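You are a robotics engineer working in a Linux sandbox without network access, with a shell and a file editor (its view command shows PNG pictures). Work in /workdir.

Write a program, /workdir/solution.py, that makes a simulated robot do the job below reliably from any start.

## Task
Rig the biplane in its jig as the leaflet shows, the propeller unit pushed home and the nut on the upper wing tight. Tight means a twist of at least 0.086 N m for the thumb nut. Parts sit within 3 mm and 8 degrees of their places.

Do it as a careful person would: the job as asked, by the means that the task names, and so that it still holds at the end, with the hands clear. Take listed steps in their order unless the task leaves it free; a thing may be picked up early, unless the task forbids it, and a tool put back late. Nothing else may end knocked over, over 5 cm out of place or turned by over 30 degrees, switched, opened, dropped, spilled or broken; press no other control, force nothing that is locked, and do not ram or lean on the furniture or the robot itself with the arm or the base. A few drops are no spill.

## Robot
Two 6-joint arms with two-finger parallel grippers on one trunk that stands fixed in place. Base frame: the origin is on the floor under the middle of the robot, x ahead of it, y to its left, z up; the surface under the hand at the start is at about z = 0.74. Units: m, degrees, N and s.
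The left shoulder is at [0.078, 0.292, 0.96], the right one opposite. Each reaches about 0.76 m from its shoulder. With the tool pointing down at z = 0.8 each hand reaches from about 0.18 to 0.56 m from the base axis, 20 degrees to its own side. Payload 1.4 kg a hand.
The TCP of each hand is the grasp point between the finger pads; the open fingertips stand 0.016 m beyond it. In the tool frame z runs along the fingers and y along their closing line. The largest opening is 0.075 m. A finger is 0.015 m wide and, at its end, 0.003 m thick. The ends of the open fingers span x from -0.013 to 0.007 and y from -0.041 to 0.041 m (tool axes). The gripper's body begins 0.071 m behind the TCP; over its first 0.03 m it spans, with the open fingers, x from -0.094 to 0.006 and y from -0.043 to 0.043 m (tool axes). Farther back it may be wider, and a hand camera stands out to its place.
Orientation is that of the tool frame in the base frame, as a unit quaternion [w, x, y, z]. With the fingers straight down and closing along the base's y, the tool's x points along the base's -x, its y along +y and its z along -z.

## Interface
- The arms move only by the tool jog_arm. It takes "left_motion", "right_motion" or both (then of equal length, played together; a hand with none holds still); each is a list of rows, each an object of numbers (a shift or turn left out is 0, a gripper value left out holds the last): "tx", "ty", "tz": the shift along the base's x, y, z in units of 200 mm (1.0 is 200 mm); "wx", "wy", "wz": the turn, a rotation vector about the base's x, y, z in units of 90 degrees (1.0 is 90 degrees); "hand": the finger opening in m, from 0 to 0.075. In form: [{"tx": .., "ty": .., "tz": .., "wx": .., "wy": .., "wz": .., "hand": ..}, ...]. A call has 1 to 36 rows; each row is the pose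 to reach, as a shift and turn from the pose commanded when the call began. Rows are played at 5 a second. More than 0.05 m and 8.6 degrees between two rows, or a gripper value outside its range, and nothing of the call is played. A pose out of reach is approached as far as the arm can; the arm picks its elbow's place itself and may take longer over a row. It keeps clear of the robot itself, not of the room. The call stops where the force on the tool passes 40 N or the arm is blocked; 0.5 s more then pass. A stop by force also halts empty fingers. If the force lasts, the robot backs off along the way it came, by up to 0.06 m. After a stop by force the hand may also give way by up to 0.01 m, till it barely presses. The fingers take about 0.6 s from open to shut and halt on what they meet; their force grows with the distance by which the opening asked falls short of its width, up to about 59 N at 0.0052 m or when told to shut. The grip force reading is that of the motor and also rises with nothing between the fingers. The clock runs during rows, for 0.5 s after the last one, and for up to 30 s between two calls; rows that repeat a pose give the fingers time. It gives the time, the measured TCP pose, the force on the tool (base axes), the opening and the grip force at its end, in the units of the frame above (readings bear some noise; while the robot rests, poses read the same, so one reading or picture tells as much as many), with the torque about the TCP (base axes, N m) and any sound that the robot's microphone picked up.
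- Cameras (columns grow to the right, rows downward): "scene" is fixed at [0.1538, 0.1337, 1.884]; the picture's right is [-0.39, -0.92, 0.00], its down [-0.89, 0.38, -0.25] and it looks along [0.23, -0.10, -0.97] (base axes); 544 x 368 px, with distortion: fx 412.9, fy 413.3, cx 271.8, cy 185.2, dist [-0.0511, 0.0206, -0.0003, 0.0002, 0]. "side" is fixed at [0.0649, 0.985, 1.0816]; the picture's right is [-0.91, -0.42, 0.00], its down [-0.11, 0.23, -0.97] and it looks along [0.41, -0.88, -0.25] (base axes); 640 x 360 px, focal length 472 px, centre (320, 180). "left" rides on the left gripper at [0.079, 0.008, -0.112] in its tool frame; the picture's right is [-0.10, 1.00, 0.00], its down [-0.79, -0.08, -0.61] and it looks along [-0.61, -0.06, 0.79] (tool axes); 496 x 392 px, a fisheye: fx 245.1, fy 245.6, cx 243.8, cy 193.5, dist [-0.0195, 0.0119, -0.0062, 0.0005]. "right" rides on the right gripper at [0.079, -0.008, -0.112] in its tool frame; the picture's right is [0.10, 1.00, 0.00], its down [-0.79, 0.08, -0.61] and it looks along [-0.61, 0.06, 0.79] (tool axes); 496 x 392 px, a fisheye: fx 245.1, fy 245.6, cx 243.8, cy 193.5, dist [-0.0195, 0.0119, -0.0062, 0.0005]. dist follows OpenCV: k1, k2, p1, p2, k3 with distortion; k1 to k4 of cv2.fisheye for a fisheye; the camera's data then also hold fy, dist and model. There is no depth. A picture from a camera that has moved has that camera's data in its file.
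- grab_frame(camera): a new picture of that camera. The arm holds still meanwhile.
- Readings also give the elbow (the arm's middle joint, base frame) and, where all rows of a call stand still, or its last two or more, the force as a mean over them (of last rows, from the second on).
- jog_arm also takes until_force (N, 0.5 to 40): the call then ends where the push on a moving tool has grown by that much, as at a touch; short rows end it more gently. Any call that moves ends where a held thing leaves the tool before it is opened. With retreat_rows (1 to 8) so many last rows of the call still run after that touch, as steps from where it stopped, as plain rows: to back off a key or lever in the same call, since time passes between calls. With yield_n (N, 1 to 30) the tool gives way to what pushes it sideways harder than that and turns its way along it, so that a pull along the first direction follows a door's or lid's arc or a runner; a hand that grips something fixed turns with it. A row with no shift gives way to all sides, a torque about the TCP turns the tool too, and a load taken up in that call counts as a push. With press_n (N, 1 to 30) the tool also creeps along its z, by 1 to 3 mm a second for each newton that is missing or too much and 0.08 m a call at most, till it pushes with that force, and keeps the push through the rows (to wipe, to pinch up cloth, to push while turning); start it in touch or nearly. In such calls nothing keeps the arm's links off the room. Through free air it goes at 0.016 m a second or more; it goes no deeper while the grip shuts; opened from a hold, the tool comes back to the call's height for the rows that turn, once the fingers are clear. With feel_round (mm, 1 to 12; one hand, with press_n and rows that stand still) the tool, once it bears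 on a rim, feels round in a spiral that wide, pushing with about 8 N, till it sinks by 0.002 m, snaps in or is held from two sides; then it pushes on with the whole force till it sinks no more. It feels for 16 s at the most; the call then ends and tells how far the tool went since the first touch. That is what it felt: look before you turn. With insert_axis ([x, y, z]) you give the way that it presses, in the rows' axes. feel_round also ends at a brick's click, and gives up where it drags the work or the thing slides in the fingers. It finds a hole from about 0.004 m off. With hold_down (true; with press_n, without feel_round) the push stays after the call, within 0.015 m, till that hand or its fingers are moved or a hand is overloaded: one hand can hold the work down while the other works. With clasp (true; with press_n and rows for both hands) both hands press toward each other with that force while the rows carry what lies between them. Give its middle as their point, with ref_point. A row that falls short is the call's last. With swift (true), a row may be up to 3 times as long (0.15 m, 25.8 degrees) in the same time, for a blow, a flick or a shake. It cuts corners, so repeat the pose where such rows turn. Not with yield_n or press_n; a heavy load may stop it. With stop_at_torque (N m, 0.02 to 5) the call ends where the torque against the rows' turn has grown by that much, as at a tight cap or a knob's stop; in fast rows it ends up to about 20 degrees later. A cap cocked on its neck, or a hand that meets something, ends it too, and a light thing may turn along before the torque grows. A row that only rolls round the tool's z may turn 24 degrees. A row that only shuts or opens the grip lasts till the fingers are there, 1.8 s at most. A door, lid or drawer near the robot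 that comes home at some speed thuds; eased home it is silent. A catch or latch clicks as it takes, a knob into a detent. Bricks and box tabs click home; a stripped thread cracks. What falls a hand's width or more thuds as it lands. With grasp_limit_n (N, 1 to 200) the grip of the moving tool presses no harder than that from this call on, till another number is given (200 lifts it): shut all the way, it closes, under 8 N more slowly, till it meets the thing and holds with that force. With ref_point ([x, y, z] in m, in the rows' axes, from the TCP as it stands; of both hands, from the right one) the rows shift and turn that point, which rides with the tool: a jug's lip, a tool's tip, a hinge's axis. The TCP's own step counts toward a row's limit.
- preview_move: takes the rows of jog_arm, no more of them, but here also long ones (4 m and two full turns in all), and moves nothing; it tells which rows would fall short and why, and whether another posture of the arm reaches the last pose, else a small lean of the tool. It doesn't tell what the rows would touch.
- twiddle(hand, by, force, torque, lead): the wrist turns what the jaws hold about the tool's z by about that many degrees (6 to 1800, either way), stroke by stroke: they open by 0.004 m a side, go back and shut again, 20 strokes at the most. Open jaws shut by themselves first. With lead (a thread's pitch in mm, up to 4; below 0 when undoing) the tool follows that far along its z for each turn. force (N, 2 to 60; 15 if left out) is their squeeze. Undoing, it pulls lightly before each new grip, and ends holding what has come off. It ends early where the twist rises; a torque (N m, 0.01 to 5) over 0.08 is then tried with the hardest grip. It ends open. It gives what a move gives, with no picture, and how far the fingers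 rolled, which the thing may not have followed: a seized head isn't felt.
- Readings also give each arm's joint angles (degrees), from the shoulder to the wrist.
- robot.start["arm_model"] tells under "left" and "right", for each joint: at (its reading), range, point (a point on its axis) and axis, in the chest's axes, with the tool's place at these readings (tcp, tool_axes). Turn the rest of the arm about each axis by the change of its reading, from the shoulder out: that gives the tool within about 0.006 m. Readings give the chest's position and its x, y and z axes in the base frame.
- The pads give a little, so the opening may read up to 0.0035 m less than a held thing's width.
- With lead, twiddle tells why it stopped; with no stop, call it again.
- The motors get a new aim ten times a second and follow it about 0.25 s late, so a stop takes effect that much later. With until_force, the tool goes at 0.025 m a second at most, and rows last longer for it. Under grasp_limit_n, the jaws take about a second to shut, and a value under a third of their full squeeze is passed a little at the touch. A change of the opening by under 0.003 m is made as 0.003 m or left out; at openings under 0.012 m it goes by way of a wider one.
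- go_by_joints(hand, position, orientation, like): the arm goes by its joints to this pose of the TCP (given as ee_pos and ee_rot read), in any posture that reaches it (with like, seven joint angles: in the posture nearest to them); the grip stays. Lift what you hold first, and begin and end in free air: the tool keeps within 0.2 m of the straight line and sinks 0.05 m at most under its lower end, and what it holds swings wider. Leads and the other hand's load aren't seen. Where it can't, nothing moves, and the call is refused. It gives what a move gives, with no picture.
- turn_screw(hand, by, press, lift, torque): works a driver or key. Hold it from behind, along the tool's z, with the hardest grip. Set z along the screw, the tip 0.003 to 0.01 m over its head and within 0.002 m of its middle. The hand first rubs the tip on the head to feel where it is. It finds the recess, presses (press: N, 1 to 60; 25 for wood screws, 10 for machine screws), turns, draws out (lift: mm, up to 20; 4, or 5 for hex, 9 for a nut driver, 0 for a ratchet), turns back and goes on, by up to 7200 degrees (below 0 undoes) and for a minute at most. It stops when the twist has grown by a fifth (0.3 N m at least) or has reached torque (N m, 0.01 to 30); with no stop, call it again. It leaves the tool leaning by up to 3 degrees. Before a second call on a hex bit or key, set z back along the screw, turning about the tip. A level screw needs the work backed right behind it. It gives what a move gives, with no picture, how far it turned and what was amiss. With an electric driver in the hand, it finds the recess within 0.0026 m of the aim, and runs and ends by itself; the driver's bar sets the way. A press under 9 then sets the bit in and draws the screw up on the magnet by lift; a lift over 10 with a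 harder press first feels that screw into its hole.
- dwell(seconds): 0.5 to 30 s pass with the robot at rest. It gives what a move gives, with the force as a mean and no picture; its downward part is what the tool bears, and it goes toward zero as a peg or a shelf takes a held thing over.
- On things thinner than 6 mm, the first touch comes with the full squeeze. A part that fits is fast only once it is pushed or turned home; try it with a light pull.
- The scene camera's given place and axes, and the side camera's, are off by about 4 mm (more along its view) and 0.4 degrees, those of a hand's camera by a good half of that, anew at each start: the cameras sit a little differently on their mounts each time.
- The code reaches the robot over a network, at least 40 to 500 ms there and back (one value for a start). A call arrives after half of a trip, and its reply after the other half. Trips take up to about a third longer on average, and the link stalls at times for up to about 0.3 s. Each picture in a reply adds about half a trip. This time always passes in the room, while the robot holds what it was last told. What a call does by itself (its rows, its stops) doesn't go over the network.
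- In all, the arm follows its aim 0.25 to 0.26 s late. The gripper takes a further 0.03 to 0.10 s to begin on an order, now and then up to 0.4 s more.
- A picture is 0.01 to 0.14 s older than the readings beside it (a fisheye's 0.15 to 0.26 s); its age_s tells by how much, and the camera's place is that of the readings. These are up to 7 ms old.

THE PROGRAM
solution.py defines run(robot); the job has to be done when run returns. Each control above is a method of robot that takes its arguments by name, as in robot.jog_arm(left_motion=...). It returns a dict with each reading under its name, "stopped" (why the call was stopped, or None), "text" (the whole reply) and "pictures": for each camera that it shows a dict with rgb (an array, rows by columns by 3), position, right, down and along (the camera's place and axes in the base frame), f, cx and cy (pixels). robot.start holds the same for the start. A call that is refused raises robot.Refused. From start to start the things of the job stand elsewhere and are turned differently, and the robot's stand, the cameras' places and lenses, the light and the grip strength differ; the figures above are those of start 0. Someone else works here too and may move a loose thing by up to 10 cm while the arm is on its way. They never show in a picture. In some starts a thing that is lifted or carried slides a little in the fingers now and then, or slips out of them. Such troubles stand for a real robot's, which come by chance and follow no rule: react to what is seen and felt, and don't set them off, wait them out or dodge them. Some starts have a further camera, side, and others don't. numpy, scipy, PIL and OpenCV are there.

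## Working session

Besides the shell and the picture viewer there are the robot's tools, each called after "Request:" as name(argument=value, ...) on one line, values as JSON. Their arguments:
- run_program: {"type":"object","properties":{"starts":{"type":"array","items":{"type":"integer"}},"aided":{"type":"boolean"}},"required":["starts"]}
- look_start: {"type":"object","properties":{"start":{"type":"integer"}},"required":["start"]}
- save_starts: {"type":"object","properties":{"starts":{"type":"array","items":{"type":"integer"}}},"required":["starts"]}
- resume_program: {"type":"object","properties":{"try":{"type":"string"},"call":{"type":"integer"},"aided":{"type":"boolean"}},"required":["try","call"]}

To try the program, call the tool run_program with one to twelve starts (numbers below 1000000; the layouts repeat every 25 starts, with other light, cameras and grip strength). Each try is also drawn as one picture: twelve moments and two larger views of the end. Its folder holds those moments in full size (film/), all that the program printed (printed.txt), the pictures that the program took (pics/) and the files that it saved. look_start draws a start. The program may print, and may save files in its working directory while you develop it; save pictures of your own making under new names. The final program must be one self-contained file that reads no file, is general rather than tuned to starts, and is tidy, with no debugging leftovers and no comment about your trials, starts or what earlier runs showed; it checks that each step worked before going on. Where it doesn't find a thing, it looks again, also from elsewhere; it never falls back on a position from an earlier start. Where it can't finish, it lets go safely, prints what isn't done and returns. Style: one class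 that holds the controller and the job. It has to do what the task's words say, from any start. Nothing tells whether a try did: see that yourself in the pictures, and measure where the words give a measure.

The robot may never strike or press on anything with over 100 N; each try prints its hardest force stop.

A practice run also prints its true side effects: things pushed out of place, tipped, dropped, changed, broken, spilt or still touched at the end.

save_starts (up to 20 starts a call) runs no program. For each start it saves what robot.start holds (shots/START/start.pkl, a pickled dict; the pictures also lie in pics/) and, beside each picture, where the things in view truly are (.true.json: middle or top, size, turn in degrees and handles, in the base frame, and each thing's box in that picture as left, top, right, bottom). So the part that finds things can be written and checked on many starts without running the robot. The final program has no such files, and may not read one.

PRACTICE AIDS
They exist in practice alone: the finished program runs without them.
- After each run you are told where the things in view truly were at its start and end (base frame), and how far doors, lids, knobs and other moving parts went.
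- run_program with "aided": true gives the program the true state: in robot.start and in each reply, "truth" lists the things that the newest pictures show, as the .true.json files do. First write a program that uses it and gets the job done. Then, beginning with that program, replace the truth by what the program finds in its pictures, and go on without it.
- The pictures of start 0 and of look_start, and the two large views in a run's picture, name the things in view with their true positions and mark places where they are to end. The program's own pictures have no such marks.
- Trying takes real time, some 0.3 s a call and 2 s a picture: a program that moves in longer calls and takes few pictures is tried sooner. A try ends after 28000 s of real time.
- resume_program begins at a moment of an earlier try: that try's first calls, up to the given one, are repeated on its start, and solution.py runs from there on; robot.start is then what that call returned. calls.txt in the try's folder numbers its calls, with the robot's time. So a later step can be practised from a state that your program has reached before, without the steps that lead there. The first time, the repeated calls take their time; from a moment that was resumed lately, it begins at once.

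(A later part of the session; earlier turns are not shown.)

```bash
cd /workdir; sed -n 1,270p src/g_hold.py
```

```text
    # ---- fine moves

    def slide(self, hand, goal, pace=0.3):
        """Takes the tool to a pose in a straight line."""
        start = self.where(hand + " tool")
        way = difference(goal, start)
        shares = np.linspace(0, 1, int(norm(way[:3]) / 0.01) + 2)[1:]
        path = self.reach(hand, shifted(np.tile(start, (len(shares), 1, 1)), shares[:, None] * way))
        return self.glide(hand, np.clip(path, JOINT_LOW, JOINT_HIGH), pace)

    def nudge(self, hand, step):
        """Moves joints a little, each by a short pulse beyond its friction, and learns how strong that has to be."""
        arm, ways = self.arms[hand], np.sign(step)
        before, side = arm.q, ((ways > 0).astype(int), np.arange(6))
        self.send(hand, [before + ways * arm.pulses[side] + step / PULSE_GAIN, before + step + arm.bias])
        moved = (arm.q - before) * ways
        change = 0.4 * (np.abs(step) - moved) / PULSE_GAIN + 0.15 * DEG * (moved < 0.04 * DEG)
        arm.pulses[side] = np.clip(arm.pulses[side] + np.abs(ways) * change, 0.5 * PULSE, 1.7 * PULSE)

    def correct(self, hand, goal, weights, tolerance, joints=range(6)):
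        """Nudges the joints that promise most, unless the tool is at a pose already.  The weights rate a motion about the origin."""
        arm, frames = self.arms[hand], self.frames(hand)
        miss = weights @ lever(-frames[6, :3, 3]) @ difference(goal, frames[6])
        if norm(miss) < tolerance:
            return True
        slopes, choices = weights @ screws(frames), []
        sizes = (slopes**2).sum(0)
        for used in np.array(list(itertools.product(*((0, 1) if j in joints else (0,) for j in range(6))))[1:]):
            part = slopes * used
            step = np.linalg.solve(part.T @ part + np.diag(0.03 * sizes + 1e-7), part.T @ miss)
            choices.append((norm(miss - slopes @ step)**2 + sizes @ (used * SCATTER**2 + 0.03 * step**2), step))
        step = min(choices, key=lambda choice: choice[0])[1]
        if np.abs(step).max() > 0.9 * DEG or step[1]:
            self.glide(hand, [arm.q + step], 0.3)
        else:
            self.nudge(hand, step)
        return False

    def settle(self, hand, goal, tolerance):
        """Takes the tool to a pose in a straight line and corrects what is left."""
        self.slide(hand, goal)
        weights = np.diag([1, 1, 1, 0.03, 0.03, 0.03]) @ lever(goal[:3, 3])
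        return any(self.correct(hand, goal, weights, tolerance) for _ in range(5))

    # ---- choosing grips

    def grips(self, name, u):
        """Ways to hold a part, made from numbers between -1 and 1: the tool's poses in the part's frame, and what speaks against them."""
        sites = PARTS[name].sites
        centre, spread, yaw, count, width, slant, cost, roll = (np.array(column, float)[pick(u[:, 0], len(sites))] for column in zip(*sites))
        centre, depth, tilt = (centre + u[:, 1:4] * spread) * MM, 4.5 + 8.5 * u[:, 4], u[:, 5] * slant
        aligned = turned(Z, (yaw + 360 * pick(u[:, 6], count) / count) * DEG) @ turned(X, roll * DEG) @ turned(Y, np.pi * (1 + 0.8 * u[:, 7]))
        turn, axis = turned(Y, tilt * DEG) @ aligned, aligned[:, :3, 1]
        tool = pose(centre) @ turn @ pose(np.c_[2 - 0.15 * depth + 3 * u[:, 8], 0 * depth, -depth] * MM)
        tip = depth + np.abs((turn[:, :3, 2] * axis).sum(1)) * width / 2
        cost = cost + 0.5 * (u[:, 1:4]**2 * (spread > 0)).sum(1) + (tilt / 9)**2 + (np.maximum(tip - 7, 0) / 4)**2 + 0.5 * u[:, 8]**2
        return Bag(tool=tool, centre=centre, axis=axis, width=width * MM, cost=np.where(tip < 13.5, cost, np.inf))

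    def graspable(self, name, grips):
        """Which grips touch their part with the pads alone, with the jaws shut on it or open."""
        good = np.ones(len(grips.tool), bool)
        for piece in self.pieces:
            margin = 0.3 * piece.shape.spacing
            for extra in (margin + 0.8 * MM, 0.009)[:1 + abs(piece.jaw)] if piece.link == 6 else ():
                places = grips.tool[good] @ pose(np.multiply.outer(piece.jaw * (grips.width[good] / 2 + extra), Y))
                good[good] = ~touches(self.shapes[name], apply(places, piece.shape.skin), margin).any(1)
        return good

    def may_do(self, tools, widths, hands, terrain):
        """A quick test of poses of the tool: which are in reach of their hands and keep the gripper's corners off the terrain."""
        good = tools[:, 2, 2] < 0.3
        for piece in (piece for piece in self.pieces if piece.link == 6):
            corners = piece.shape.corners + np.multiply.outer(piece.jaw * (widths[good, None] / 2 + 0.008), Y)
            points = corners @ tools[good, :3, :3].swapaxes(1, 2) + tools[good, None, :3, 3]
            good[good] = (points[..., 2] > height_at(terrain, points) - 0.5 * MM).all(1)
        for h, hand in enumerate(HANDS):
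            k = good & (hands == h)
            good[k] = (joint_room(self.reach(hand, tools[k])) > 0) & (self.arms[hand].load is None)
        return good

    def rate(self, hand, tools, widths, end):
        """What speaks against having the tool at these poses at one end of a carry; 100 or more where it can't be done."""
        q, backed, risen = (self.reach(hand, t) for t in (tools, tools @ pose(-0.03 * Z), pose(end.rise) @ tools))
        room, widths = np.minimum(joint_room(q), np.minimum(joint_room(backed), joint_room(risen)) + 2 * DEG), np.minimum(widths + 0.016, OPEN)
        cost, free = (np.clip(12 - room / DEG, 0, 14) / 7)**2 + 1.5 * (1 + tools[:, 2, 2]) + 3, room > 2 * DEG
        free[free] = self.fits(hand, q[free], end.terrain, 1 * MM, widths[free], False, 0.5 * MM)
        free[free] = self.fits(hand, backed[free], end.terrain, 2.5 * MM, widths[free], False)
        cost += 100 * ~free
        for margin, floor in ((3 * MM, 1.7 * MM), (6 * MM, 3 * MM)):
            free[free] = self.fits(hand, q[free], end.terrain, margin, widths[free], False, floor)
            cost -= 1.5 * free
        return cost

    def carries(self, name, start, end):
        """Searches, for each pair of poses at the two ends of a carry, the best hand and grip; all found, the best first."""
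        shape, (axis, count, flips), pairs = self.shapes[name], PARTS[name].symmetry, max(len(start.places), len(end.places))
        u, found = self.rng.uniform(-1, 1, (25000, 19)), None
        for spread in (0.3, 0.2, 0.15, 0.1, 0.06, 0):
            c = self.grips(name, u)
            c.u, c.hand, c.pair, c.twin = u, pick(u[:, 9], 2), pick(u[:, 10], pairs), turned(axis, 2 * np.pi * pick(u[:, 11], count) / count)
            if flips:
                flipped = turned(X, np.pi * pick(u[:, 12], 2) * (abs(self.where(name)[2, 2]) < 0.9))
                c.twin = pose(shape.middle) @ c.twin @ flipped @ pose(-shape.middle)
            for key, side, first in (("start", start, 13), ("end", end, 16)):
                places, tilt = side.places[c.pair % len(side.places)] @ (c.twin if key == "end" else np.eye(4)), c.u[:, first:first + 3]
                askew = shifted(places @ pose(c.centre), np.c_[0 * tilt, tilt**3 * side.slack * DEG]) @ pose(-c.centre)
                if key == "end":
                    askew[:, 2, 3] += apply(places, shape.corners)[..., 2].min(1) - apply(askew, shape.corners)[..., 2].min(1)
                vars(c)[key], c.cost = askew, c.cost + 3 * (tilt**6).sum(1) * (side.slack > 0)
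                c = subset(c, np.isfinite(c.cost) & self.may_do(askew @ c.tool, c.width, c.hand, side.terrain))
            c = subset(c, slice(1000))
            c = subset(c, self.graspable(name, c))
            for h, hand in enumerate(HANDS):
                k = c.hand == h
                c.cost[k] += self.rate(hand, c.start[k] @ c.tool[k], c.width[k], start) + self.rate(hand, c.end[k] @ c.tool[k], c.width[k], end)
            found = c if found is None else Bag(**{key: np.concatenate([value, vars(found)[key]]) for key, value in vars(c).items()})
            found = subset(found, np.argsort(found.cost))
            if (found.cost < 2).sum() > 15 * np.sqrt(pairs):
                break
            u = self.rng.uniform(-1, 1, (6000 if (found.cost < 100).any() else 50000, 19))
            if len(found.cost):
                elite = found.u[np.argsort(found.cost + self.rng.uniform(0, 20 * spread, len(found.cost)))[:80]]
                mutants = np.clip(self.rng.choice(elite, 5000) + spread * self.rng.normal(size=(5000, 19)) * self.rng.random((5000, 1)) * 1.5, -1, 1)
                u[:5000] = np.where(self.rng.random(mutants.shape) < 0.05 + 0.5 * (np.arange(19) == 10), u[:5000], mutants)
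        return subset(found, found.cost < 100)

    def stopovers(self, name, terrain):
        """Places where a part can wait for another grip: upright or, if it isn't upright now, also on its sides."""
        part = PARTS[name]
        sides = [up for up in part.ups if np.dot(up, part.ups[0]) < 0.5 and self.where(name)[2, :3] @ part.ups[0] < 0.5]
        if part.holder == "tray" and self.where(name)[2, 2] > 0.5:
            sockets = [strut for strut in ("left strut", "right strut") if strut not in self.fitted and strut != name]
            return np.array([self.seat_of(strut) for strut in sockets]).reshape(-1, 4, 4)
        return np.concatenate([self.spots(name, terrain, up)[:60 // (1 + len(sides))] for up in part.ups[:1] + sides])

    def spots(self, name, terrain, up):
        """Free places on the bench or the rack where a part can lie with some side up."""
        n, shape, standing = 4000, self.shapes[name], upright(up)
        points = apply(standing, shape.skin)
        feet = points[points[:, 2] < points[:, 2].min() + 1.5 * MM]
        spots = self.rng.uniform((-0.14, -0.45, 0), (0.2, 0.3, 0), (n, 3)) - points[:, 2].min() * Z
        places = self.where("jig") @ pose(spots, self.rng.uniform(-np.pi, np.pi, (n, 1)) * Z)
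        soles, level = apply(places, feet), self.where("bench")[2, 3]
        around = np.stack([height_at(terrain, soles + 0.007 * step) for step in (X, -X, Y, -Y)], -1) - level
        on_bench = apply(inverse(self.where("bench")), soles)[..., 0].min(1) > self.shapes["bench"].corners[:, 0].min() + 0.014
        good = on_bench & (np.ptp(around, axis=2).max(1) < 1.5 * MM) & (around.min((1, 2)) > -2 * MM) & (around.max((1, 2)) < 6.5 * MM)
        places, lift = places[good], around[good].max((1, 2))
        places[:, 2, 3] += lift
        body = apply(places, points)
        clear = (np.maximum(body[..., 2] - 2 * MM, (level + lift + 1.5 * MM)[:, None]) > height_at(terrain, body, 0.014)).all(1)
        places = (places[clear] @ standing)[:60]
        if PARTS[name].holder == "rack":
            racked = self.where("rack") @ pose(self.rng.uniform((-20, -14, 14.8), (170, 14, 14.8), (200, 3)) * MM, self.rng.normal(size=(200, 1)) * 5 * DEG * Z)
            body = apply(racked, shape.skin)
            places = np.concatenate([racked[(height_at(terrain, body, 0.01) < body[..., 2] + 1.5 * MM).all(1)][:30], places[:10]])
        return places

    def seat_of(self, name):
        on = SEATS[name].on
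        return (self.where(on) if on in self.fitted + ["jig"] else self.seat_of(on)) @ pose(SEATS[name].at)

    def in_the_way(self, name, of):
        """Whether a part lies where another is to go."""
        points, there = apply(self.where(name), self.shapes[name].skin), apply(self.seat_of(of), self.shapes[of].skin)
        gaps, nearest = cKDTree(there[:, :2]).query(points[:, :2])
        return ((gaps < 0.03) & (points[:, 2] > there[nearest, 2] - 0.022)).any()

    def plan(self, name, early=False):
        """Chooses a carry that takes a part to its seat or else to a spot from where that can be done.

        Early, it reckons with the parts that are to be fitted before this one."""
        part, seat, goal = PARTS[name], SEATS[name], self.seat_of(name)
        first = [other for other in list(PARTS)[:list(PARTS).index(name)] if other not in self.fitted and early]
        seated = [(self.shapes[other], self.seat_of(other)) for other in first]
        now, later = self.terrain(name), self.terrain(name, *first, extra=seated)

        def end(places, terrain, slack=part.slack, rise=0.025 * Z):
            return Bag(places=places.reshape(-1, 4, 4), terrain=terrain, slack=slack, rise=rise)

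        last, choices = end(goal, later, seat.slack, -goal[:3, :3] @ seat.way * (seat.depth + 0.012)), []
        if not any(self.in_the_way(name, other) for other in first):
            direct = self.carries(name, end(self.where(name), later), last)
            choices += [Bag(**vars(subset(direct, 0)), total=direct.cost[0], spot=False)] if len(direct.cost) else []
        spots = self.stopovers(name, self.terrain(name, extra=seated)) if not choices or choices[0].total > 7 else []
        if len(spots):
            onward = 40 + 3 * norm(rotvec(spots @ inverse(goal)))
            ups = self.carries(name, end(spots, later), last)
            np.minimum.at(onward, ups.pair, ups.cost)
            good = np.flatnonzero(onward < onward.min() + 4)
            downs = self.carries(name, end(self.where(name), now), end(spots[good], now))
            if not len(downs.cost):
                good, downs = np.arange(len(spots)), self.carries(name, end(self.where(name), now), end(spots, now))
            totals = 0.6 * downs.cost + onward[good[downs.pair]] + 2
            choices += [Bag(**vars(subset(downs, totals.argmin())), total=totals.min(), spot=True)] if len(totals) else []
        return min(choices, key=lambda choice: choice.total, default=None)

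    # ---- holding

    def take(self, name, carry):
        """Grips a part and lifts it.  Gives whether it is in the hand."""
        hand = HANDS[carry.hand]
        arm, grip = self.arms[hand], inverse(self.where(name)) @ carry.start @ carry.tool
        opening = min(carry.width + 0.016, OPEN)
        if not self.travel(hand, self.reach(hand, self.where(name) @ grip @ pose(-0.03 * Z)), opening):
            return False
        for back, tolerance in ((0.016, 2 * MM), (0, 1.2 * MM)):
            if not self.sees(self.look(hand), name):
                self.withdraw(hand)
                return False
            self.settle(hand, self.where(name) @ grip @ pose(-back * Z), tolerance)
        self.look(hand)
        self.send(hand, [arm.command] * 7, 0, grasp_limit_n=SQUEEZE)
        if not max(carry.width - 0.006, 0.0003) < arm.width < carry.width + 0.004:
            self.withdraw(hand, opening)
            self.loosen(name, six(3, 5))
            return False
        tool = self.where(hand + " tool")
        held = inverse(tool) @ self.where(name)
        centre, askew = apply(held, carry.centre), np.cross(held[:3, :3] @ carry.axis, carry.tool[:3, :3].T @ carry.axis)
        end = inverse(self.where("jig") if carry.spot else self.seat_of(name)) @ carry.end @ inverse(carry.twin)
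        arm.load, arm.grip = name, Bag(width=arm.width, open=opening, end=end, tries=2 * carry.spot)
        self.put(name, tool @ pose(centre * (X + Z), askew) @ pose(-centre) @ held @ inverse(carry.twin), six(1, 2), hand + " tool")
        self.lift(hand)
        self.look(hand)
        return True

    def withdraw(self, hand, opening=None):
        """Opens the jaws, if asked to, and draws the hand back along its fingers."""
        if opening:
            self.send(hand, [self.arms[hand].q + self.arms[hand].bias] * 3, opening)
        self.slide(hand, self.where(hand + " tool") @ pose(-0.03 * Z))

    def tool_for(self, hand, place):
        """The pose of the tool that has the part which it holds at a pose."""
        return place @ inverse(self.where(self.arms[hand].load)) @ self.where(hand + " tool")

    def let_go(self, hand, sigmas):
        """Opens the jaws and draws back from the part, which may settle by so much."""
        arm = self.arms[hand]
        name, arm.load = arm.load, None
        self.put(name, self.where(name), sigmas)
        self.withdraw(hand, arm.grip.open)

    def put_down(self, hand):
        """Stands the part in a hand on the spot that was planned for it.  Gives whether it could get there."""
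        name, place = self.arms[hand].load, self.where("jig") @ self.arms[hand].grip.end
        if not self.allows(hand, place) or not self.travel(hand, self.reach(hand, pose(0.025 * Z) @ self.tool_for(hand, place))):
            return False
        self.look(hand)
        self.settle(hand, self.tool_for(hand, pose(0.5 * MM * Z) @ place), 1.5 * MM)
        self.let_go(hand, six(2, 2 + PARTS[name].slack / 3))
        self.look(hand)
        self.unsure.add(name)
        return True

    def allows(self, hand, places, margin=0):
        """Whether a hand, as it now holds its part, can bring it to one pose or to each of many and let go there."""
        arm, tools = self.arms[hand], self.tool_for(hand, places).reshape(-1, 4, 4)
        good = joint_room(self.reach(hand, pose(0.02 * Z) @ tools)) > 0
        good[good] = self.fits(hand, self.reach(hand, tools[good]), self.terrain(), margin - 1 * MM, arm.width + 0.008, False, margin - 1 * MM)
        return good

    def set_aside(self, hand):
        """Lays the part in a hand on a free spot, as nearly level as its grip allows."""
        n, name = 3000, self.arms[hand].load
        shape, terrain = self.shapes[name], self.terrain()
        self.clear(hand)
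        for up in sorted(PARTS[name].ups, key=lambda up: -self.where(name)[2, :3] @ up):
            spots = self.spots(name, terrain, up)
```

```bash
cd /workdir; sed -n 271,500p src/g_hold.py
```

```text
            if not len(spots):
                continue
            spots, tilts = self.rng.choice(spots, n), unit(self.rng.normal(size=(n, 3)) * (X + Y)) * np.linspace(0, 1.15, n)[:, None]**2
            places = shifted(spots @ pose(shape.middle), np.c_[0 * tilts, tilts]) @ pose(-shape.middle)
            places[:, 2, 3] += apply(spots, shape.corners)[..., 2].min(1) - apply(places, shape.corners)[..., 2].min(1)
            for place in places[self.allows(hand, places, 2.5 * MM)][:4]:
                self.arms[hand].grip.end = inverse(self.where("jig")) @ place
                if self.put_down(hand):
                    return
        raise RuntimeError(f"there is no room to put the {name} down")

    # ---- pushing

    def levers(self, hand, point, way):
        """How far a point that rides with a hand goes some way with each joint."""
        return way @ (lever(point) @ screws(self.frames(hand)))[:3]

    def relax(self, hand):
        self.send(hand, [self.arms[hand].q + self.arms[hand].bias])

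    def swing(self, hand, point, drop, force):
        """Lowers a point by the shoulder alone till it has sunk so far or is met with a force."""
        arm = self.arms[hand]
        start, levers, lead = arm.q, self.levers(hand, point, -Z), arm.band[1]
        while levers @ (arm.q - start) < drop and start[1] + lead - arm.q[1] < arm.band[1] + 0.8 * DEG + force * levers[1] / STIFFNESS[1]:
            if not self.send(hand, [start + arm.bias + np.eye(6)[1] * (lead + step * DEG) for step in (0.1, 0.2, 0.3, 0.3)]):
                break
            lead += 0.3 * DEG
            log("  swing lead %.2f" % (lead / DEG), (arm.q - start) / DEG, "sunk %.2f" % (levers @ (arm.q - start) / MM))

    def push(self, hand, point, force, shake=0):
        """Pushes at a point with a force, while the turret and the wrist tremble if asked to, and keeps pushing."""
        arm, levers = self.arms[hand], self.levers(hand, point, unit(force))
        goal = arm.q + arm.bias + norm(force) * levers / STIFFNESS + np.eye(6)[1] * arm.band * -unit(force)[2]
        beats = np.sign(np.sin(np.outer(np.arange(24) + 0.5, [np.pi, 0, 0, np.pi / 2, np.pi, np.pi / 3])))
        trembles = shake * beats * PULSE * np.minimum(np.linspace(0.8, 2.5, 24), 1.3)[:, None]
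        self.send(hand, list(np.linspace(arm.command, goal, 5)[1:]) + list(goal + trembles)[:24 * (shake > 0)] + [goal])

    def guard(self, hand, name):
        """Holds shut fingers just over the plane, so that it can't tip when a part is pushed in, with their camera on the seat."""
        n, seat, other, terrain = 40000, SEATS[name], OTHER[hand], self.terrain()
        pivot, patches = seat.seesaw[0], self.rng.choice(seat.seesaw[1:].reshape(-1, 2, 3), n)
        spots, leans = self.rng.uniform(patches[:, 0], patches[:, 1]), np.c_[self.rng.uniform(-75, 75, (n, 2)), np.zeros(n)] * DEG
        tools = pose(turn=leans) @ turned(Z, self.rng.uniform(-np.pi, np.pi, n)) @ turned(Y, np.pi)
        tips = apply(tools, FINGERTIP)
        tools[:, :3, 3] = spots - tips[np.arange(n), tips[..., 2].argmin(1)] + 1.3 * MM * Z
        places = self.where(seat.on) @ tools
        q, above, high = (self.reach(hand, pose(lift * Z) @ places) for lift in (0, 0.003, 0.025))
        k = np.flatnonzero((np.minimum(joint_room(q), joint_room(high)) > 5 * DEG) & (norm(leans) < 78 * DEG))
        k = k[self.fits(hand, above[k], terrain, 5 * MM, 0, floor=2 * MM)]
        for postures, other_q in ((q, None), (high, None), (q, self.reach(other, self.aim(other, 0)))):
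            k = k[self.apart(hand, postures[k], 0.018, other_q, 0)]
        outward = unit((seat.at - pivot) * (X + Y))
        ratios = (seat.at - pivot) @ outward / ((pivot - spots[k]) @ outward)
        twists = screws(self.frames(hand, q[k]))
        levers = twists[:, 2] + np.cross(twists[:, 3:].swapaxes(1, 2), apply(self.where(seat.on), spots[k])[:, None])[..., 2]
        gives = ratios * (1.3 * MM + 4 * ratios * (levers**2 / STIFFNESS).sum(1))
        firm = np.argsort(gives * self.rng.uniform(1, 2.5, len(k)))[:40]
        costs = self.doubts_from(hand, q[k[firm]], self.mouth(name), [name], seat.on) + 0.12 * gives[firm]
        log("guard", len(k), np.sort(costs)[:3] / MM, gives[firm][np.argsort(costs)][:3] / MM)
        best = next((i for i in k[firm][np.argsort(costs)][:4] if self.travel(hand, high[i], 0)), None)
        if best is None:
            return False
        for lift in (0.008, 0):
            self.look(hand)
            self.settle(hand, pose(lift * Z) @ self.where(seat.on) @ tools[best], 1.2 * MM + lift)
        log("guarding at", spots[best] / MM, "lean", leans[best] / DEG, mmdeg(difference(self.where(hand + " tool"), self.where(seat.on) @ tools[best])))
        return True

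    def press(self, name, spot, force):
        """Pushes a part home at a spot of it, with the tips or the back of shut fingers.  Gives whether they could get there."""
        n, terrain, way = 9000, self.terrain(), SEATS[name].way
        faces, leans = self.rng.integers(len(FINGER_FACES), size=n), np.c_[self.rng.uniform(-1, 1, (n, 2)), np.zeros(n)]
        touches, limits = np.array([upright(normal) @ pose(np.multiply(place, -MM)) for place, normal, _ in FINGER_FACES]), np.array([face[2] for face in FINGER_FACES])
        tools = (pose(spot) @ inverse(upright(way)) @ pose(turn=leans * limits[faces, None] * DEG)
                 @ turned(Z, self.rng.uniform(-np.pi, np.pi, n)) @ touches[faces])
        for hand in (hand for hand in self.nearer(self.middle(name)) if not self.arms[hand].load):
            q, near, far = (self.reach(hand, self.where(name) @ pose(-back * way) @ tools) for back in (0, 0.007, 0.018))
            k = np.flatnonzero(np.minimum(joint_room(q), joint_room(far)) > 6 * DEG)
            k = k[self.fits(hand, near[k], terrain, 2 * MM, 0) & self.fits(hand, far[k], terrain, 7 * MM, 0)]
            k = k[np.argsort(norm(leans[k]) + 1.5 * (faces[k] > 0))][:4]
            best = next((i for i in k if self.clear(hand) and self.travel(hand, far[i], 0)), None)
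            if best is None:
                continue
            log("press", hand, faces[best], leans[best], q[best] / DEG)
            for back in (0.012, 0.003):
                self.look(hand)
                self.settle(hand, self.where(name) @ pose(-back * way) @ tools[best], 0.4 * MM + 0.15 * back)
            self.slide(hand, self.seat_of(name) @ pose(1 * MM * way) @ tools[best])
            point, heading = apply(self.where(name), spot), self.seat_of(name)[:3, :3] @ unit(way - 0.1 * Z)
            self.push(hand, point, min(force, 0.03 / (self.levers(hand, point, heading)**2 / STIFFNESS).sum()) * heading)
            self.relax(hand)
            self.slide(hand, self.seat_of(name) @ pose(-0.018 * way) @ tools[best])
            self.put(name, self.seat_of(name), six(1.5, 2))
            return True
        return False

    def lift(self, hand):
        self.slide(hand, pose(0.025 * Z) @ self.where(hand + " tool"))

    # ---- fitting

    def aim(self, hand, lift):
        """The pose of the tool that has the part which it holds so far before its seat, as that was while at rest."""
        arm = self.arms[hand]
        return self.tool_for(hand, self.where("jig") @ arm.grip.seat @ pose(-lift * SEATS[arm.load].way) @ arm.grip.end)

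    def note_seat(self, hand):
        self.arms[hand].grip.seat = inverse(self.where("jig")) @ self.seat_of(self.arms[hand].load)

    def mouth(self, name):
        seat = SEATS[name]
        return apply(self.seat_of(name), seat.keys.mean(0) - seat.depth * seat.way)

    def gaps(self, name):
        """How far each of a part's key points is from its place, in the seat's axes."""
        return apply(inverse(self.seat_of(name)) @ self.where(name), SEATS[name].keys) - SEATS[name].keys

    def height(self, name):
        return -self.gaps(name).mean(0) @ SEATS[name].way

    def is_within(self, name, height):
        """Whether a part is in line with its seat and at most so far short of it."""
        gaps, way = self.gaps(name), SEATS[name].way
        return norm(np.cross(gaps, way)).max() < 2 * MM and -1.5 * MM < self.height(name) < height

    def is_home(self, name, slack=1 * MM):
        """Whether a part is as far in its seat as it goes when let go, give or take a slack."""
        seat, tilt = SEATS[name], norm(self.seat_of(name)[:3, 2] - self.where(name)[:3, 2])
        if name == "nut":
            return norm(self.gaps(name)[0, :2]) < 1 * MM + slack and self.height(name) < seat.rest + slack and tilt < 12 * DEG
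        return self.is_within(name, seat.rest + slack) and (-self.gaps(name) @ seat.way).max() < seat.rest + 1.4 * slack and tilt < 6.5 * DEG

    def is_level(self):
        """Whether the plane rests in its jig."""
        return all(self.is_home(name) for name in itertools.takewhile(self.fitted.__contains__, PLANE))

    def look_twice(self, hand):
        return [self.look(hand), self.look(OTHER[hand])]

    def entry(self, hand):
        """How the tool moves about the origin when the part in it goes one unit toward its seat by the fewest joints."""
        name, twists = self.arms[hand].load, screws(self.frames(hand))
        way, moves = self.seat_of(name)[:3, :3] @ SEATS[name].way, lever(self.mouth(name)) @ twists
        if SEATS[name].way[2]:
            return twists[:, 1] / (way @ moves[:3, 1])
        return twists[:, [0, 3]] @ np.linalg.solve(moves[:2, [0, 3]], way[:2])

    def line_up(self, hand, tolerance):
        """Nudges a part, under both cameras, to where its entry leads into its seat's mouth."""
        name = self.arms[hand].load
        seat = SEATS[name]
        for attempt in range(24):
            self.look_twice(hand)
            if not self.is_level():
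                return False
            self.note_seat(hand)
            way, keys = self.seat_of(name)[:3, :3] @ seat.way, apply(self.where(name), seat.keys)
            moves, entry, tool = np.array([lever(key)[:3] for key in keys]), self.entry(hand), self.where(hand + " tool")
            aside = np.vstack((np.eye(3) - np.outer(way, way)) @ moves) / np.sqrt(len(keys))
            weights = np.vstack([aside, 0.012 * np.eye(6)[3:]]) @ (np.eye(6) - np.outer(entry, way @ moves.mean(0)))
            goal, hover = self.aim(hand, seat.depth), self.height(name) - seat.depth
            self.show(name, "miss %.2f" % (norm(weights @ lever(-tool[:3, 3]) @ difference(goal, tool)) / MM))
            if seat.way[2] and 7.5 * MM < hover < 17 * MM:
                self.swing(hand, self.mouth(name), hover - 6.5 * MM, 0)
                self.relax(hand)
            elif not 1 * MM < hover < 7.5 * MM:
                self.slide(hand, shifted(goal, lever(goal[:3, 3]) @ entry * -MM * (10 if seat.way[2] and hover > 5 * MM else 4.5)))
            elif self.correct(hand, goal, weights, tolerance * (1 + attempt / 12), (0, 2, 3, 4, 5)):
                return True
        return False

    def watch(self, hand, name):
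        """Brings a hand's camera to where it sees a part meet its seat."""
        return any(self.view(hand, self.mouth(name), [name], reference=SEATS[name].on, distances=(far, far + 0.1)) for far in (0.12, 0.22, 0.32))

    def edge_on(self, hand, height):
        """Nudges the part in a hand along its entry till it is only so far short of its seat."""
        name = self.arms[hand].load
        weights = np.diag([1, 1, 0, 0, 0, 0]) @ lever(self.mouth(name))
        for _ in range(int((self.height(name) - height) / (1.5 * MM)) + 2):
            if self.height(name) > height:
                self.correct(hand, self.aim(hand, max(self.height(name) - 2 * MM, height - 0.5 * MM)), weights, 0, (0, 3))
                self.show(name, "edging")

    def work_in(self, hand, force):
        """Shakes the part in a hand while pushing it toward its seat."""
        name = self.arms[hand].load
        self.push(hand, apply(self.where(name), SEATS[name].keys.mean(0)), force * self.seat_of(name)[:3, :3] @ SEATS[name].way, 1)
        self.relax(hand)
        self.look_twice(hand)
        self.show(name, "shaken")

    def insert(self, hand):
        """Takes the part in a hand into its seat.  Gives whether it is in far enough to be let go."""
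        name = self.arms[hand].load
        seat = SEATS[name]
        inside = seat.depth - 2 * MM
        for attempt in range(6):
            if attempt:
                self.slide(hand, self.aim(hand, seat.depth + 0.007))
            if not self.line_up(hand, seat.play):
                continue
            if seat.way[2]:
                self.swing(hand, self.mouth(name), self.height(name) - inside + 0.5 * MM, 1)
            else:
                self.edge_on(hand, inside - 0.5 * MM)
            self.relax(hand)
            self.look_twice(hand)
            self.show(name, "swung")
            if not self.is_within(name, inside):
                self.work_in(hand, 1.5)
            if self.is_within(name, inside):
                break
        else:
            return False
        self.checkpoint("entered " + name)
        for force in (0, 2, 3, 4):
            if self.is_within(name, seat.rest):
                break
            if force and self.is_level():
                self.work_in(hand, force)
            self.slide(hand, pose(-0.7 * MM * Z) @ self.aim(hand, 0))
            self.look_twice(hand)
            self.show(name, "lowered")
        return self.is_within(name, inside)
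```

```bash
cd /workdir; cat src/h_job.py; cat src/z_dev.py
```

```text
    # ---- taking stock

    def lay_out(self, origin):
        """Expects the fixtures and the parts in their holders as they belong round a jig at this pose."""
        for name, (_, place, shift, turn) in FIXTURES.items():
            self.put(name, origin @ pose(np.array(place) * MM), six((shift, shift, 0.1), (0.02, 0.02, turn)))
        for name, part in PARTS.items():
            if part.holder:
                self.put(name, self.where(part.holder) @ pose(np.array(part.home) * MM), six((5, 5, 0.3), (1, 1, 2)))

    def find_bench(self):
        """Finds the bench and its fixtures in the scene camera's picture."""
        shot, cell = self.shoot("scene"), 0.004
        floor = np.stack(np.meshgrid(np.arange(0, 1.1, cell), np.arange(-1, 1, cell), [TABLE], indexing="ij"), -1)[:, :, 0]
        pixels = project(shot.lens, apply(inverse(self.where("scene")), floor)).astype(np.float32)
        above = chroma(tone(cv2.remap(shot.image, pixels, None, cv2.INTER_LINEAR, borderMode=cv2.BORDER_REPLICATE))).astype(np.float32)
        patch = np.stack(np.meshgrid(np.arange(-0.2, 0.2, cell), np.arange(-0.52, 0.54, cell), [0], indexing="ij"), -1)[:, :, 0]
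        results = []
        for turn in np.arange(-20, 21, 2) * DEG:
            self.lay_out(turned(Z, turn))
            hit = cast(self.bodies()[0][:len(self.present)], pose((0, 0, 6)), unit(patch.reshape(-1, 3) - 6 * Z))
            colours = np.where(np.isnan(hit.colour), PAINTS["birch"], hit.colour).reshape(patch.shape)
            _, merit, _, (j, i) = cv2.minMaxLoc(cv2.matchTemplate(above, chroma(tone(colours)).astype(np.float32), cv2.TM_CCOEFF_NORMED))
            results.append((merit, turn, floor[i, j] - patch[0, 0]))
        _, turn, place = max(results, key=lambda result: result[0])
        self.lay_out(pose(place, turn * Z))
        self.balance(shot)
        self.forget("leaflet")
        for name in sorted(self.present, key=lambda name: name != "bench"):
            self.fit(shot, [name], 0.3)
        self.balance(shot)
        self.find_leaflet(shot)
        gauge = self.slopes("jig")[[0, 1, 5]]
        gain = self.covariance @ gauge.T @ np.linalg.inv(gauge @ self.covariance @ gauge.T)
        self.covariance = self.covariance - 0.9999 * gain @ gauge @ self.covariance
        return shot

    def find_leaflet(self, shot):
        """Finds the leaflet, which stands somewhere behind the jig, by the bench that it hides."""
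        self.forget("leaflet")
        hit = self.render(shot, 3)
        usable = (hit.body == self.present.index("bench")) & ~hit.vague
        hidden = np.where(mismatch(hit.seen, tone(hit.colour)) > 1.5, 1.0, -1.0) * usable
        places = self.where("jig") @ pose(self.rng.uniform((0.18, -0.25, 0), (0.33, 0.25, 0), (3000, 3)), self.rng.normal(size=(3000, 1)) * 3 * DEG * Z)
        outlines = project(shot.lens, apply(inverse(self.where("scene")) @ places, self.shapes["leaflet"].corners)) / 3
        merits = []
        for corners in outlines:
            covered = cv2.fillConvexPoly(np.zeros(hit.grid, np.float32), cv2.convexHull(np.int32(16 * corners)), 1, shift=4)
            merits.append(covered.ravel() @ hidden)
        self.put("leaflet", places[np.argmax(merits)], six((6, 6, 0.1), (0.3, 0.3, 2)))
        self.fit(shot, ["leaflet"])

    def take_stock(self):
        """Finds all things and learns the arms' errors from a few views of the fixtures."""
        for hand in HANDS:
            self.resume(hand, PARKED * [np.sign(self.arms[hand].base[1, 3]), 1, 1, 1, 1, 1])
        shot = self.find_bench()
        for name, part in PARTS.items():
            if not part.holder:
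                self.search(shot, name)
                self.unsure.add(name)
        for hand in HANDS:
            self.find_fingers(self.look(hand))
        for hand, fixtures in (("left", ("jig", "rack", "jig", "rack")), ("right", ("jig", "tray", "stand", "tray"))):
            for name, far in zip(fixtures, (0.32, 0.28, 0.24, 0.22)):
                if self.view(hand, self.middle(name), [name, hand + " tool"], distances=(far, far + 0.06)):
                    self.look(hand)
            self.park(hand)
        self.surveyed = True

    # ---- the job

    def nearer(self, point):
        """The hands, the one first whose shoulder is nearer to a point."""
        return sorted(HANDS, key=lambda hand: norm(self.arms[hand].base[:3, 3] - point))

    def inspect(self, name):
        """Has a close look at where a part is believed to be.  Gives whether it is there."""
        for attempt in range(3):
            target = self.middle(name)
            hand = next((hand for hand in self.nearer(target) if self.clear(hand) and self.view(hand, target, [name], distances=(0.15, 0.28))), None)
            if hand is None:
                return self.sees(self.look("scene"), name)
            shot = self.look(hand)
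            if not self.sees(shot, name) or name in self.unsure and name not in self.fitted and not attempt:
                if not self.search(shot, name, target):
                    return False
                if (self.fit(shot, [name], 0.4) or 0) < 0.4 or norm(self.middle(name) - target) > 0.03:
                    continue
            if self.doubt(name) < 1.5 * MM:
                return True
        return self.sees(self.look(hand), name)

    def find(self, name):
        """Makes sure where a loose part lies, looking all over the bench if need be."""
        if name in self.present and self.inspect(name):
            return
        self.forget(name)
        self.unsure.add(name)
        for hand in HANDS:
            self.park(hand)
        if self.search(self.look("scene"), name) and self.inspect(name):
            return
        for y, x in itertools.product((0, -0.2, 0.2, -0.38, 0.38), (-0.06, 0.16)):
            self.forget(name)
            target = apply(self.where("jig"), (x, y, 0))
            hand = self.nearer(target)[0]
            if self.clear(hand) and self.view(hand, target, [hand + " tool"], distances=(0.25, 0.35)):
                if self.search(self.look(hand), name) and self.inspect(name):
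                    return
        raise RuntimeError(f"the {name} wasn't found")

    def fetch(self, name):
        """Gets a part into a hand with a grip that suits its seat, by way of other places if need be.  Gives the hand."""
        for _ in range(7):
            self.find(name)
            carry = self.plan(name)
            if carry is None and not any(self.held()):
                break
            if carry is None:
                self.set_aside(next(hand for hand in HANDS if self.arms[hand].load))
                continue
            hand = HANDS[carry.hand]
            if self.clear(hand) and self.take(name, carry) and not carry.spot:
                return hand
            if self.arms[hand].load and not (carry.spot and self.put_down(hand)):
                self.set_aside(hand)
        raise RuntimeError(f"the {name} couldn't be gripped")

    def fit_in(self, hand):
        """Takes the part in a hand into its seat, with the other hand's help, and lets go."""
        arm, other = self.arms[hand], OTHER[hand]
        name, seat = arm.load, SEATS[arm.load]
        arm.grip.tries += 1
        self.note_seat(hand)
        if not (self.allows(hand, self.seat_of(name) @ arm.grip.end) and self.clear(hand)
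                and self.travel(hand, self.reach(hand, self.aim(hand, seat.depth + 0.012)))):
            raise RuntimeError(f"there is no way to the seat of the {name}")
        self.look(hand)
        self.watch(other, name)
        if not any([self.sees(shot, name) for shot in self.look_twice(hand)]):
            raise RuntimeError(f"the {name} can't be made out in the hand")
        guarding = seat.seesaw is not None and not self.arms[other].load and self.guard(other, name)
        self.checkpoint("ready " + name)
        if self.insert(hand):
            self.checkpoint("inserted " + name)
            self.let_go(hand, six(1, 1.5))
        else:
            self.slide(hand, self.aim(hand, seat.depth + 0.015))
        if guarding:
            self.lift(other)
        if arm.load:
            raise RuntimeError(f"the {name} didn't go in")

    def mount(self, name):
        """Fits a part and checks that it is home."""
        hand = next((hand for hand in HANDS if self.arms[hand].load == name), None) or self.fetch(name)
        self.fit_in(hand)
        self.fitted.append(name)
        if not self.confirm(name, self.look_twice(hand)):
            raise RuntimeError(f"the {name} isn't home")
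        self.unsure.discard(name)
        if name == "propeller":
            self.push_home()
        self.checkpoint("fitted " + name)

    def confirm(self, name, shots):
        """Whether some pictures or a closer look show a fitted part at home.  If not, it counts as loose again."""
        self.show(name, "confirm " + name)
        home = any(self.sees(shot, name) for shot in shots) and self.is_home(name) or self.inspect(name) and self.is_home(name, 1.5 * MM)
        if home:
            self.put(name, self.where(name), six(0.2, 0.3), SEATS[name].on)
        else:
            self.show(name, "DISPLACED " + name)
            self.fitted.remove(name)
            self.put(name, self.where(name), six(1, 1.5))
        return home

    def push_home(self):
        """Presses on the propeller's spinner till the cowling is at the nose."""
        for _ in range(3):
            if self.press("propeller", SPINNER, 15) and self.inspect("propeller") and self.is_within("propeller", 1.3 * MM):
                return
            self.show("propeller", "pressed")
        if not self.is_within("propeller", 2 * MM):
            raise RuntimeError("the propeller isn't pushed home")

    def make_room(self):
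        """Looks up the parts whose places are in doubt, and moves those that would be in the way later on, or out of reach."""
        for name in [name for name in PARTS if name in self.unsure and name not in self.fitted + self.held()]:
            for _ in range(4):
                self.find(name)
                carry = None if PARTS[name].holder else self.plan(name, early=True)
                if carry is None or not carry.spot:
                    break
                hand = HANDS[carry.hand]
                if self.clear(hand):
                    self.take(name, carry)
                if self.arms[hand].load and not self.put_down(hand):
                    self.set_aside(hand)
            self.unsure.discard(name)

    def review(self):
        """Checks those fitted parts that could still be put right.  Gives whether all are home."""
        for hand in HANDS:
            if not self.park(hand):
                self.lift(hand)
        shots = [self.look(hand) for hand in HANDS if self.clear(hand) and self.view(hand, self.mouth("pylon"), self.fitted, distances=(0.22, 0.32))]
        count = len(self.fitted)
        for name in reversed(PARTS):
            if name in self.fitted and LOCKS.get(name) not in self.fitted and not (self.tight and name == "nut"):
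                self.confirm(name, shots)
        return len(self.fitted) == count

    def carry_on(self, upset):
        """Does what is left of the job, after a check of the plane if something has gone wrong."""
        if not self.surveyed:
            self.take_stock()
            self.checkpoint("stock")
        if upset and self.fitted:
            self.review()
        for hand, arm in self.arms.items():
            if arm.load and arm.grip.tries > 1:
                self.set_aside(hand)
        for name in PARTS:
            if name not in self.fitted:
                self.make_room()
                self.mount(name)
        if not self.tight:
            self.tighten()
            self.checkpoint("tight")
        if not self.review():
            raise RuntimeError("a part has left its place")
        if not self.is_within("propeller", 1.3 * MM):
            self.push_home()

    def work(self):
        """Does the job, going on after mishaps, and leaves the hands empty and clear."""
        troubles = []
        while len(troubles) < 14 and not (troubles and troubles.count(troubles[-1]) > 4):
            try:
                self.carry_on(bool(troubles))
                break
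            except (RuntimeError, ValueError, self.robot.Refused) as trouble:
                log("TROUBLE", trouble if isinstance(trouble, RuntimeError) else traceback.format_exc())
                self.checkpoint("trouble")
                troubles.append(str(trouble))
        else:
            print("Not done:", ", ".join([f"{name} not fitted" for name in PARTS if name not in self.fitted] + ["nut not tight"] * (not self.tight) + troubles[-1:]))
        for hand in HANDS:
            self.put_away(hand)

    def put_away(self, hand):
        """Empties a hand and takes it clear of the work."""
        with contextlib.suppress(RuntimeError, ValueError, self.robot.Refused):
            if self.arms[hand].load:
                self.set_aside(hand)
        with contextlib.suppress(RuntimeError, ValueError, self.robot.Refused):
            if self.arms[hand].load:
                self.slide(hand, pose((2 * MM - self.clearance(self.arms[hand].load)) * Z) @ self.where(hand + " tool"))
                self.let_go(hand, six(3, 7))
        with contextlib.suppress(RuntimeError, ValueError, self.robot.Refused):
            if not self.park(hand):
                self.lift(hand)
                self.park(hand)


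def run(robot):
    Rigger(robot).work()


# ======================================================= development harness
import os, pickle, time, traceback, json
np.set_printoptions(precision=2, suppress=True, linewidth=200)
SHORT = {"lower wing": "LW", "upper wing": "UW", "left strut": "LS", "right strut": "RS"}
KEEP_OUT = ("robot", "shapes", "pieces")


def log(*a):
    with open("log.txt", "a") as f:
        print("[%d]" % Spy.calls, *a, file=f)


def ypr(m):
    return Rotation.from_matrix(m[:3, :3]).as_euler("ZYX", degrees=True)


def mmdeg(v):
    return np.r_[v[:3] / MM, v[3:] / DEG]


class Spy:
    calls = 0

    def __init__(s, robot):
        s._r, s.start, s.Refused, s.last = robot, robot.start, robot.Refused, robot.start

    def __getattr__(s, k):
        f = getattr(s._r, k)

        def call(**kw):
            Spy.calls += 1
            try:
                reply = f(**kw)
            except s.Refused as e:
                log("REFUSED", k, str(e)[:300])
                raise
            if k != "grab_frame":
                s.last = reply
            if "sound" in reply["text"].lower() or "heard" in reply["text"].lower():
                log("SOUND", [line for line in reply["text"].split("\n") if "sound" in line.lower() or "heard" in line.lower()])
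            if reply.get("stopped") or "out of reach" in reply["text"]:
                log("STOP", k, reply["stopped"] or "out of reach")
            with open("replies.pkl", "ab") as g:
                pickle.dump((Spy.calls, k, kw, {a: b for a, b in reply.items() if a != "pictures"}), g)
            return reply
        return call


class Dev(Rigger):
    def memory(self):
        return {k: v for k, v in vars(self).items() if k not in KEEP_OUT}

    def snap(self, shot):
        os.makedirs("snaps", exist_ok=True)
        light = Bag(**{**vars(shot), "image": shot.image.astype(np.uint8)})
        memory = {**self.memory(), "covariance": self.covariance.astype(np.float32)}
        pickle.dump((memory, light), open("snaps/%04d.pkl" % shot.call, "wb"))

    def shoot(self, camera):
        shot = super().shoot(camera)
        shot.call = Spy.calls
        self.snap(shot)
        return shot

    def look(self, camera, *a, **k):
        t = time.process_time()
        shot = super().look(camera, *a, **k)
        self.snap(shot)
        log("look", camera, "q %.2f" % (shot.quality or 0), " ".join("%s %d/%.2f" % (SHORT.get(n, n[:3]), s.count, s.fit) for n, s in shot.seen.items() if s.count > 3 and (n in PARTS or n == "jig")))
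        return shot

    def search(self, shot, name, *a, **k):
        found = super().search(shot, name, *a, **k)
        log("search", name, shot.camera, found, *((self.relative(name),) if found else ()))
        self.snap(shot)
        return found

    def settle(self, hand, goal, tolerance):
        c = Spy.calls
        done = super().settle(hand, goal, tolerance)
        log("settle", hand, done, mmdeg(difference(goal, self.where(hand + " tool"))), "in %d" % (Spy.calls - c))
        return done

    def travel(self, hand, goal, *a):
        t = time.process_time()
        done = super().travel(hand, goal, *a)
        if not done or time.process_time() - t > 3:
            log("travel", hand, done, goal / DEG, "%.1fs" % (time.process_time() - t))
        return done

    def nudge(self, hand, step):
        q = self.arms[hand].q
        super().nudge(hand, step)
        log("      nudge", step / DEG, "got", (self.arms[hand].q - q) / DEG)

    def refit(self, shot, name):
        before, place = shot.seen[name].fit, self.where(name)
        super().refit(shot, name)
        if shot.seen[name].fit != before:
            log("refit", name, "%.2f -> %.2f" % (before, shot.seen[name].fit), mmdeg(difference(self.where(name), place)))

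    def show(self, name, tag=""):
        log("   ", tag, "gaps", (self.gaps(name) / MM).ravel(), "rot", rotvec(inverse(self.seat_of(name)) @ self.where(name)) / DEG, "doubt %.2f" % (self.doubt(name, SEATS[name].on) / MM))

    def plan(self, name, *a, **k):
        t = time.process_time()
        p = super().plan(name, *a, **k)
        if p is None:
            log("plan", name, "NONE")
        else:
            log("plan", name, HANDS[p.hand], "spot" * p.spot, "%.1f" % p.total, "lean %.0f %.0f" % tuple(np.degrees(np.arccos(-(m @ p.tool)[2, 2])) for m in (p.start, p.end)),
                "at", p.centre / MM, "%.1fs" % (time.process_time() - t))
        return p

    def take(self, name, carry):
        done = super().take(name, carry)
        hand = HANDS[carry.hand]
        log("take", name, done, "width %.1f" % (self.arms[hand].width / MM), "force", self.robot.last[hand + "_finger_force"],
            "off plan", mmdeg(difference(self.where(name) @ carry.twin @ carry.tool, self.where(hand + " tool"))))
        return done

    def inspect(self, name):
        found = super().inspect(name)
        log("inspect", name, found, *((self.relative(name), "doubt %.1f" % (self.doubt(name) / MM)) if found else ()))
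        return found

    def put_down(self, hand):
        name = self.arms[hand].load
        done = super().put_down(hand)
        log("put_down", name, done, self.relative(name))
        return done

    def set_aside(self, hand):
        log("set_aside", self.arms[hand].load)
        return super().set_aside(hand)

    def relative(self, name, reference="jig"):
        m = inverse(self.where(reference)) @ self.where(name)
        return np.r_[m[:3, 3] / MM, ypr(m)]

    def checkpoint(self, label):
        os.makedirs("marks", exist_ok=True)
        pickle.dump(self.memory(), open("marks/%04d.pkl" % Spy.calls, "wb"))
        log("MARK", label, "clock", self.robot.last.get("clock"), "cpu %.0f" % time.process_time(), time.strftime("%H:%M:%S"))


def make(robot, cls):
    robot = Spy(robot)
    if os.path.exists("/workdir/resume.txt"):
        folder, call = open("/workdir/resume.txt").read().split()
        Spy.calls = int(call)
        robot.start = pickle.load(open("/workdir/runs/%s/start.pkl" % folder, "rb"))
        pickle.dump(robot.start, open("start.pkl", "wb"))
        r = cls(robot)
        vars(r).update(pickle.load(open("/workdir/runs/%s/marks/%04d.pkl" % (folder, int(call)), "rb")))
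        return r, True
    pickle.dump(robot.start, open("start.pkl", "wb"))
    return cls(robot), False


def single_thread():
    import ctypes
    cv2.setNumThreads(1)
        lib = ctypes.CDLL(path)
        for name in ("openblas_set_num_threads", "openblas_set_num_threads64_", "scipy_openblas_set_num_threads64_", "scipy_openblas_set_num_threads"):
            if hasattr(lib, name):
                getattr(lib, name)(1)


def run(robot):
    single_thread()
    r, resumed = make(robot, globals().get("Trial", Dev))
    try:
        r.work() if not hasattr(r, "trial") else r.trial(resumed)
    except Exception:
        log(traceback.format_exc())
        print(traceback.format_exc()[-100:])
    r.checkpoint("end")
```

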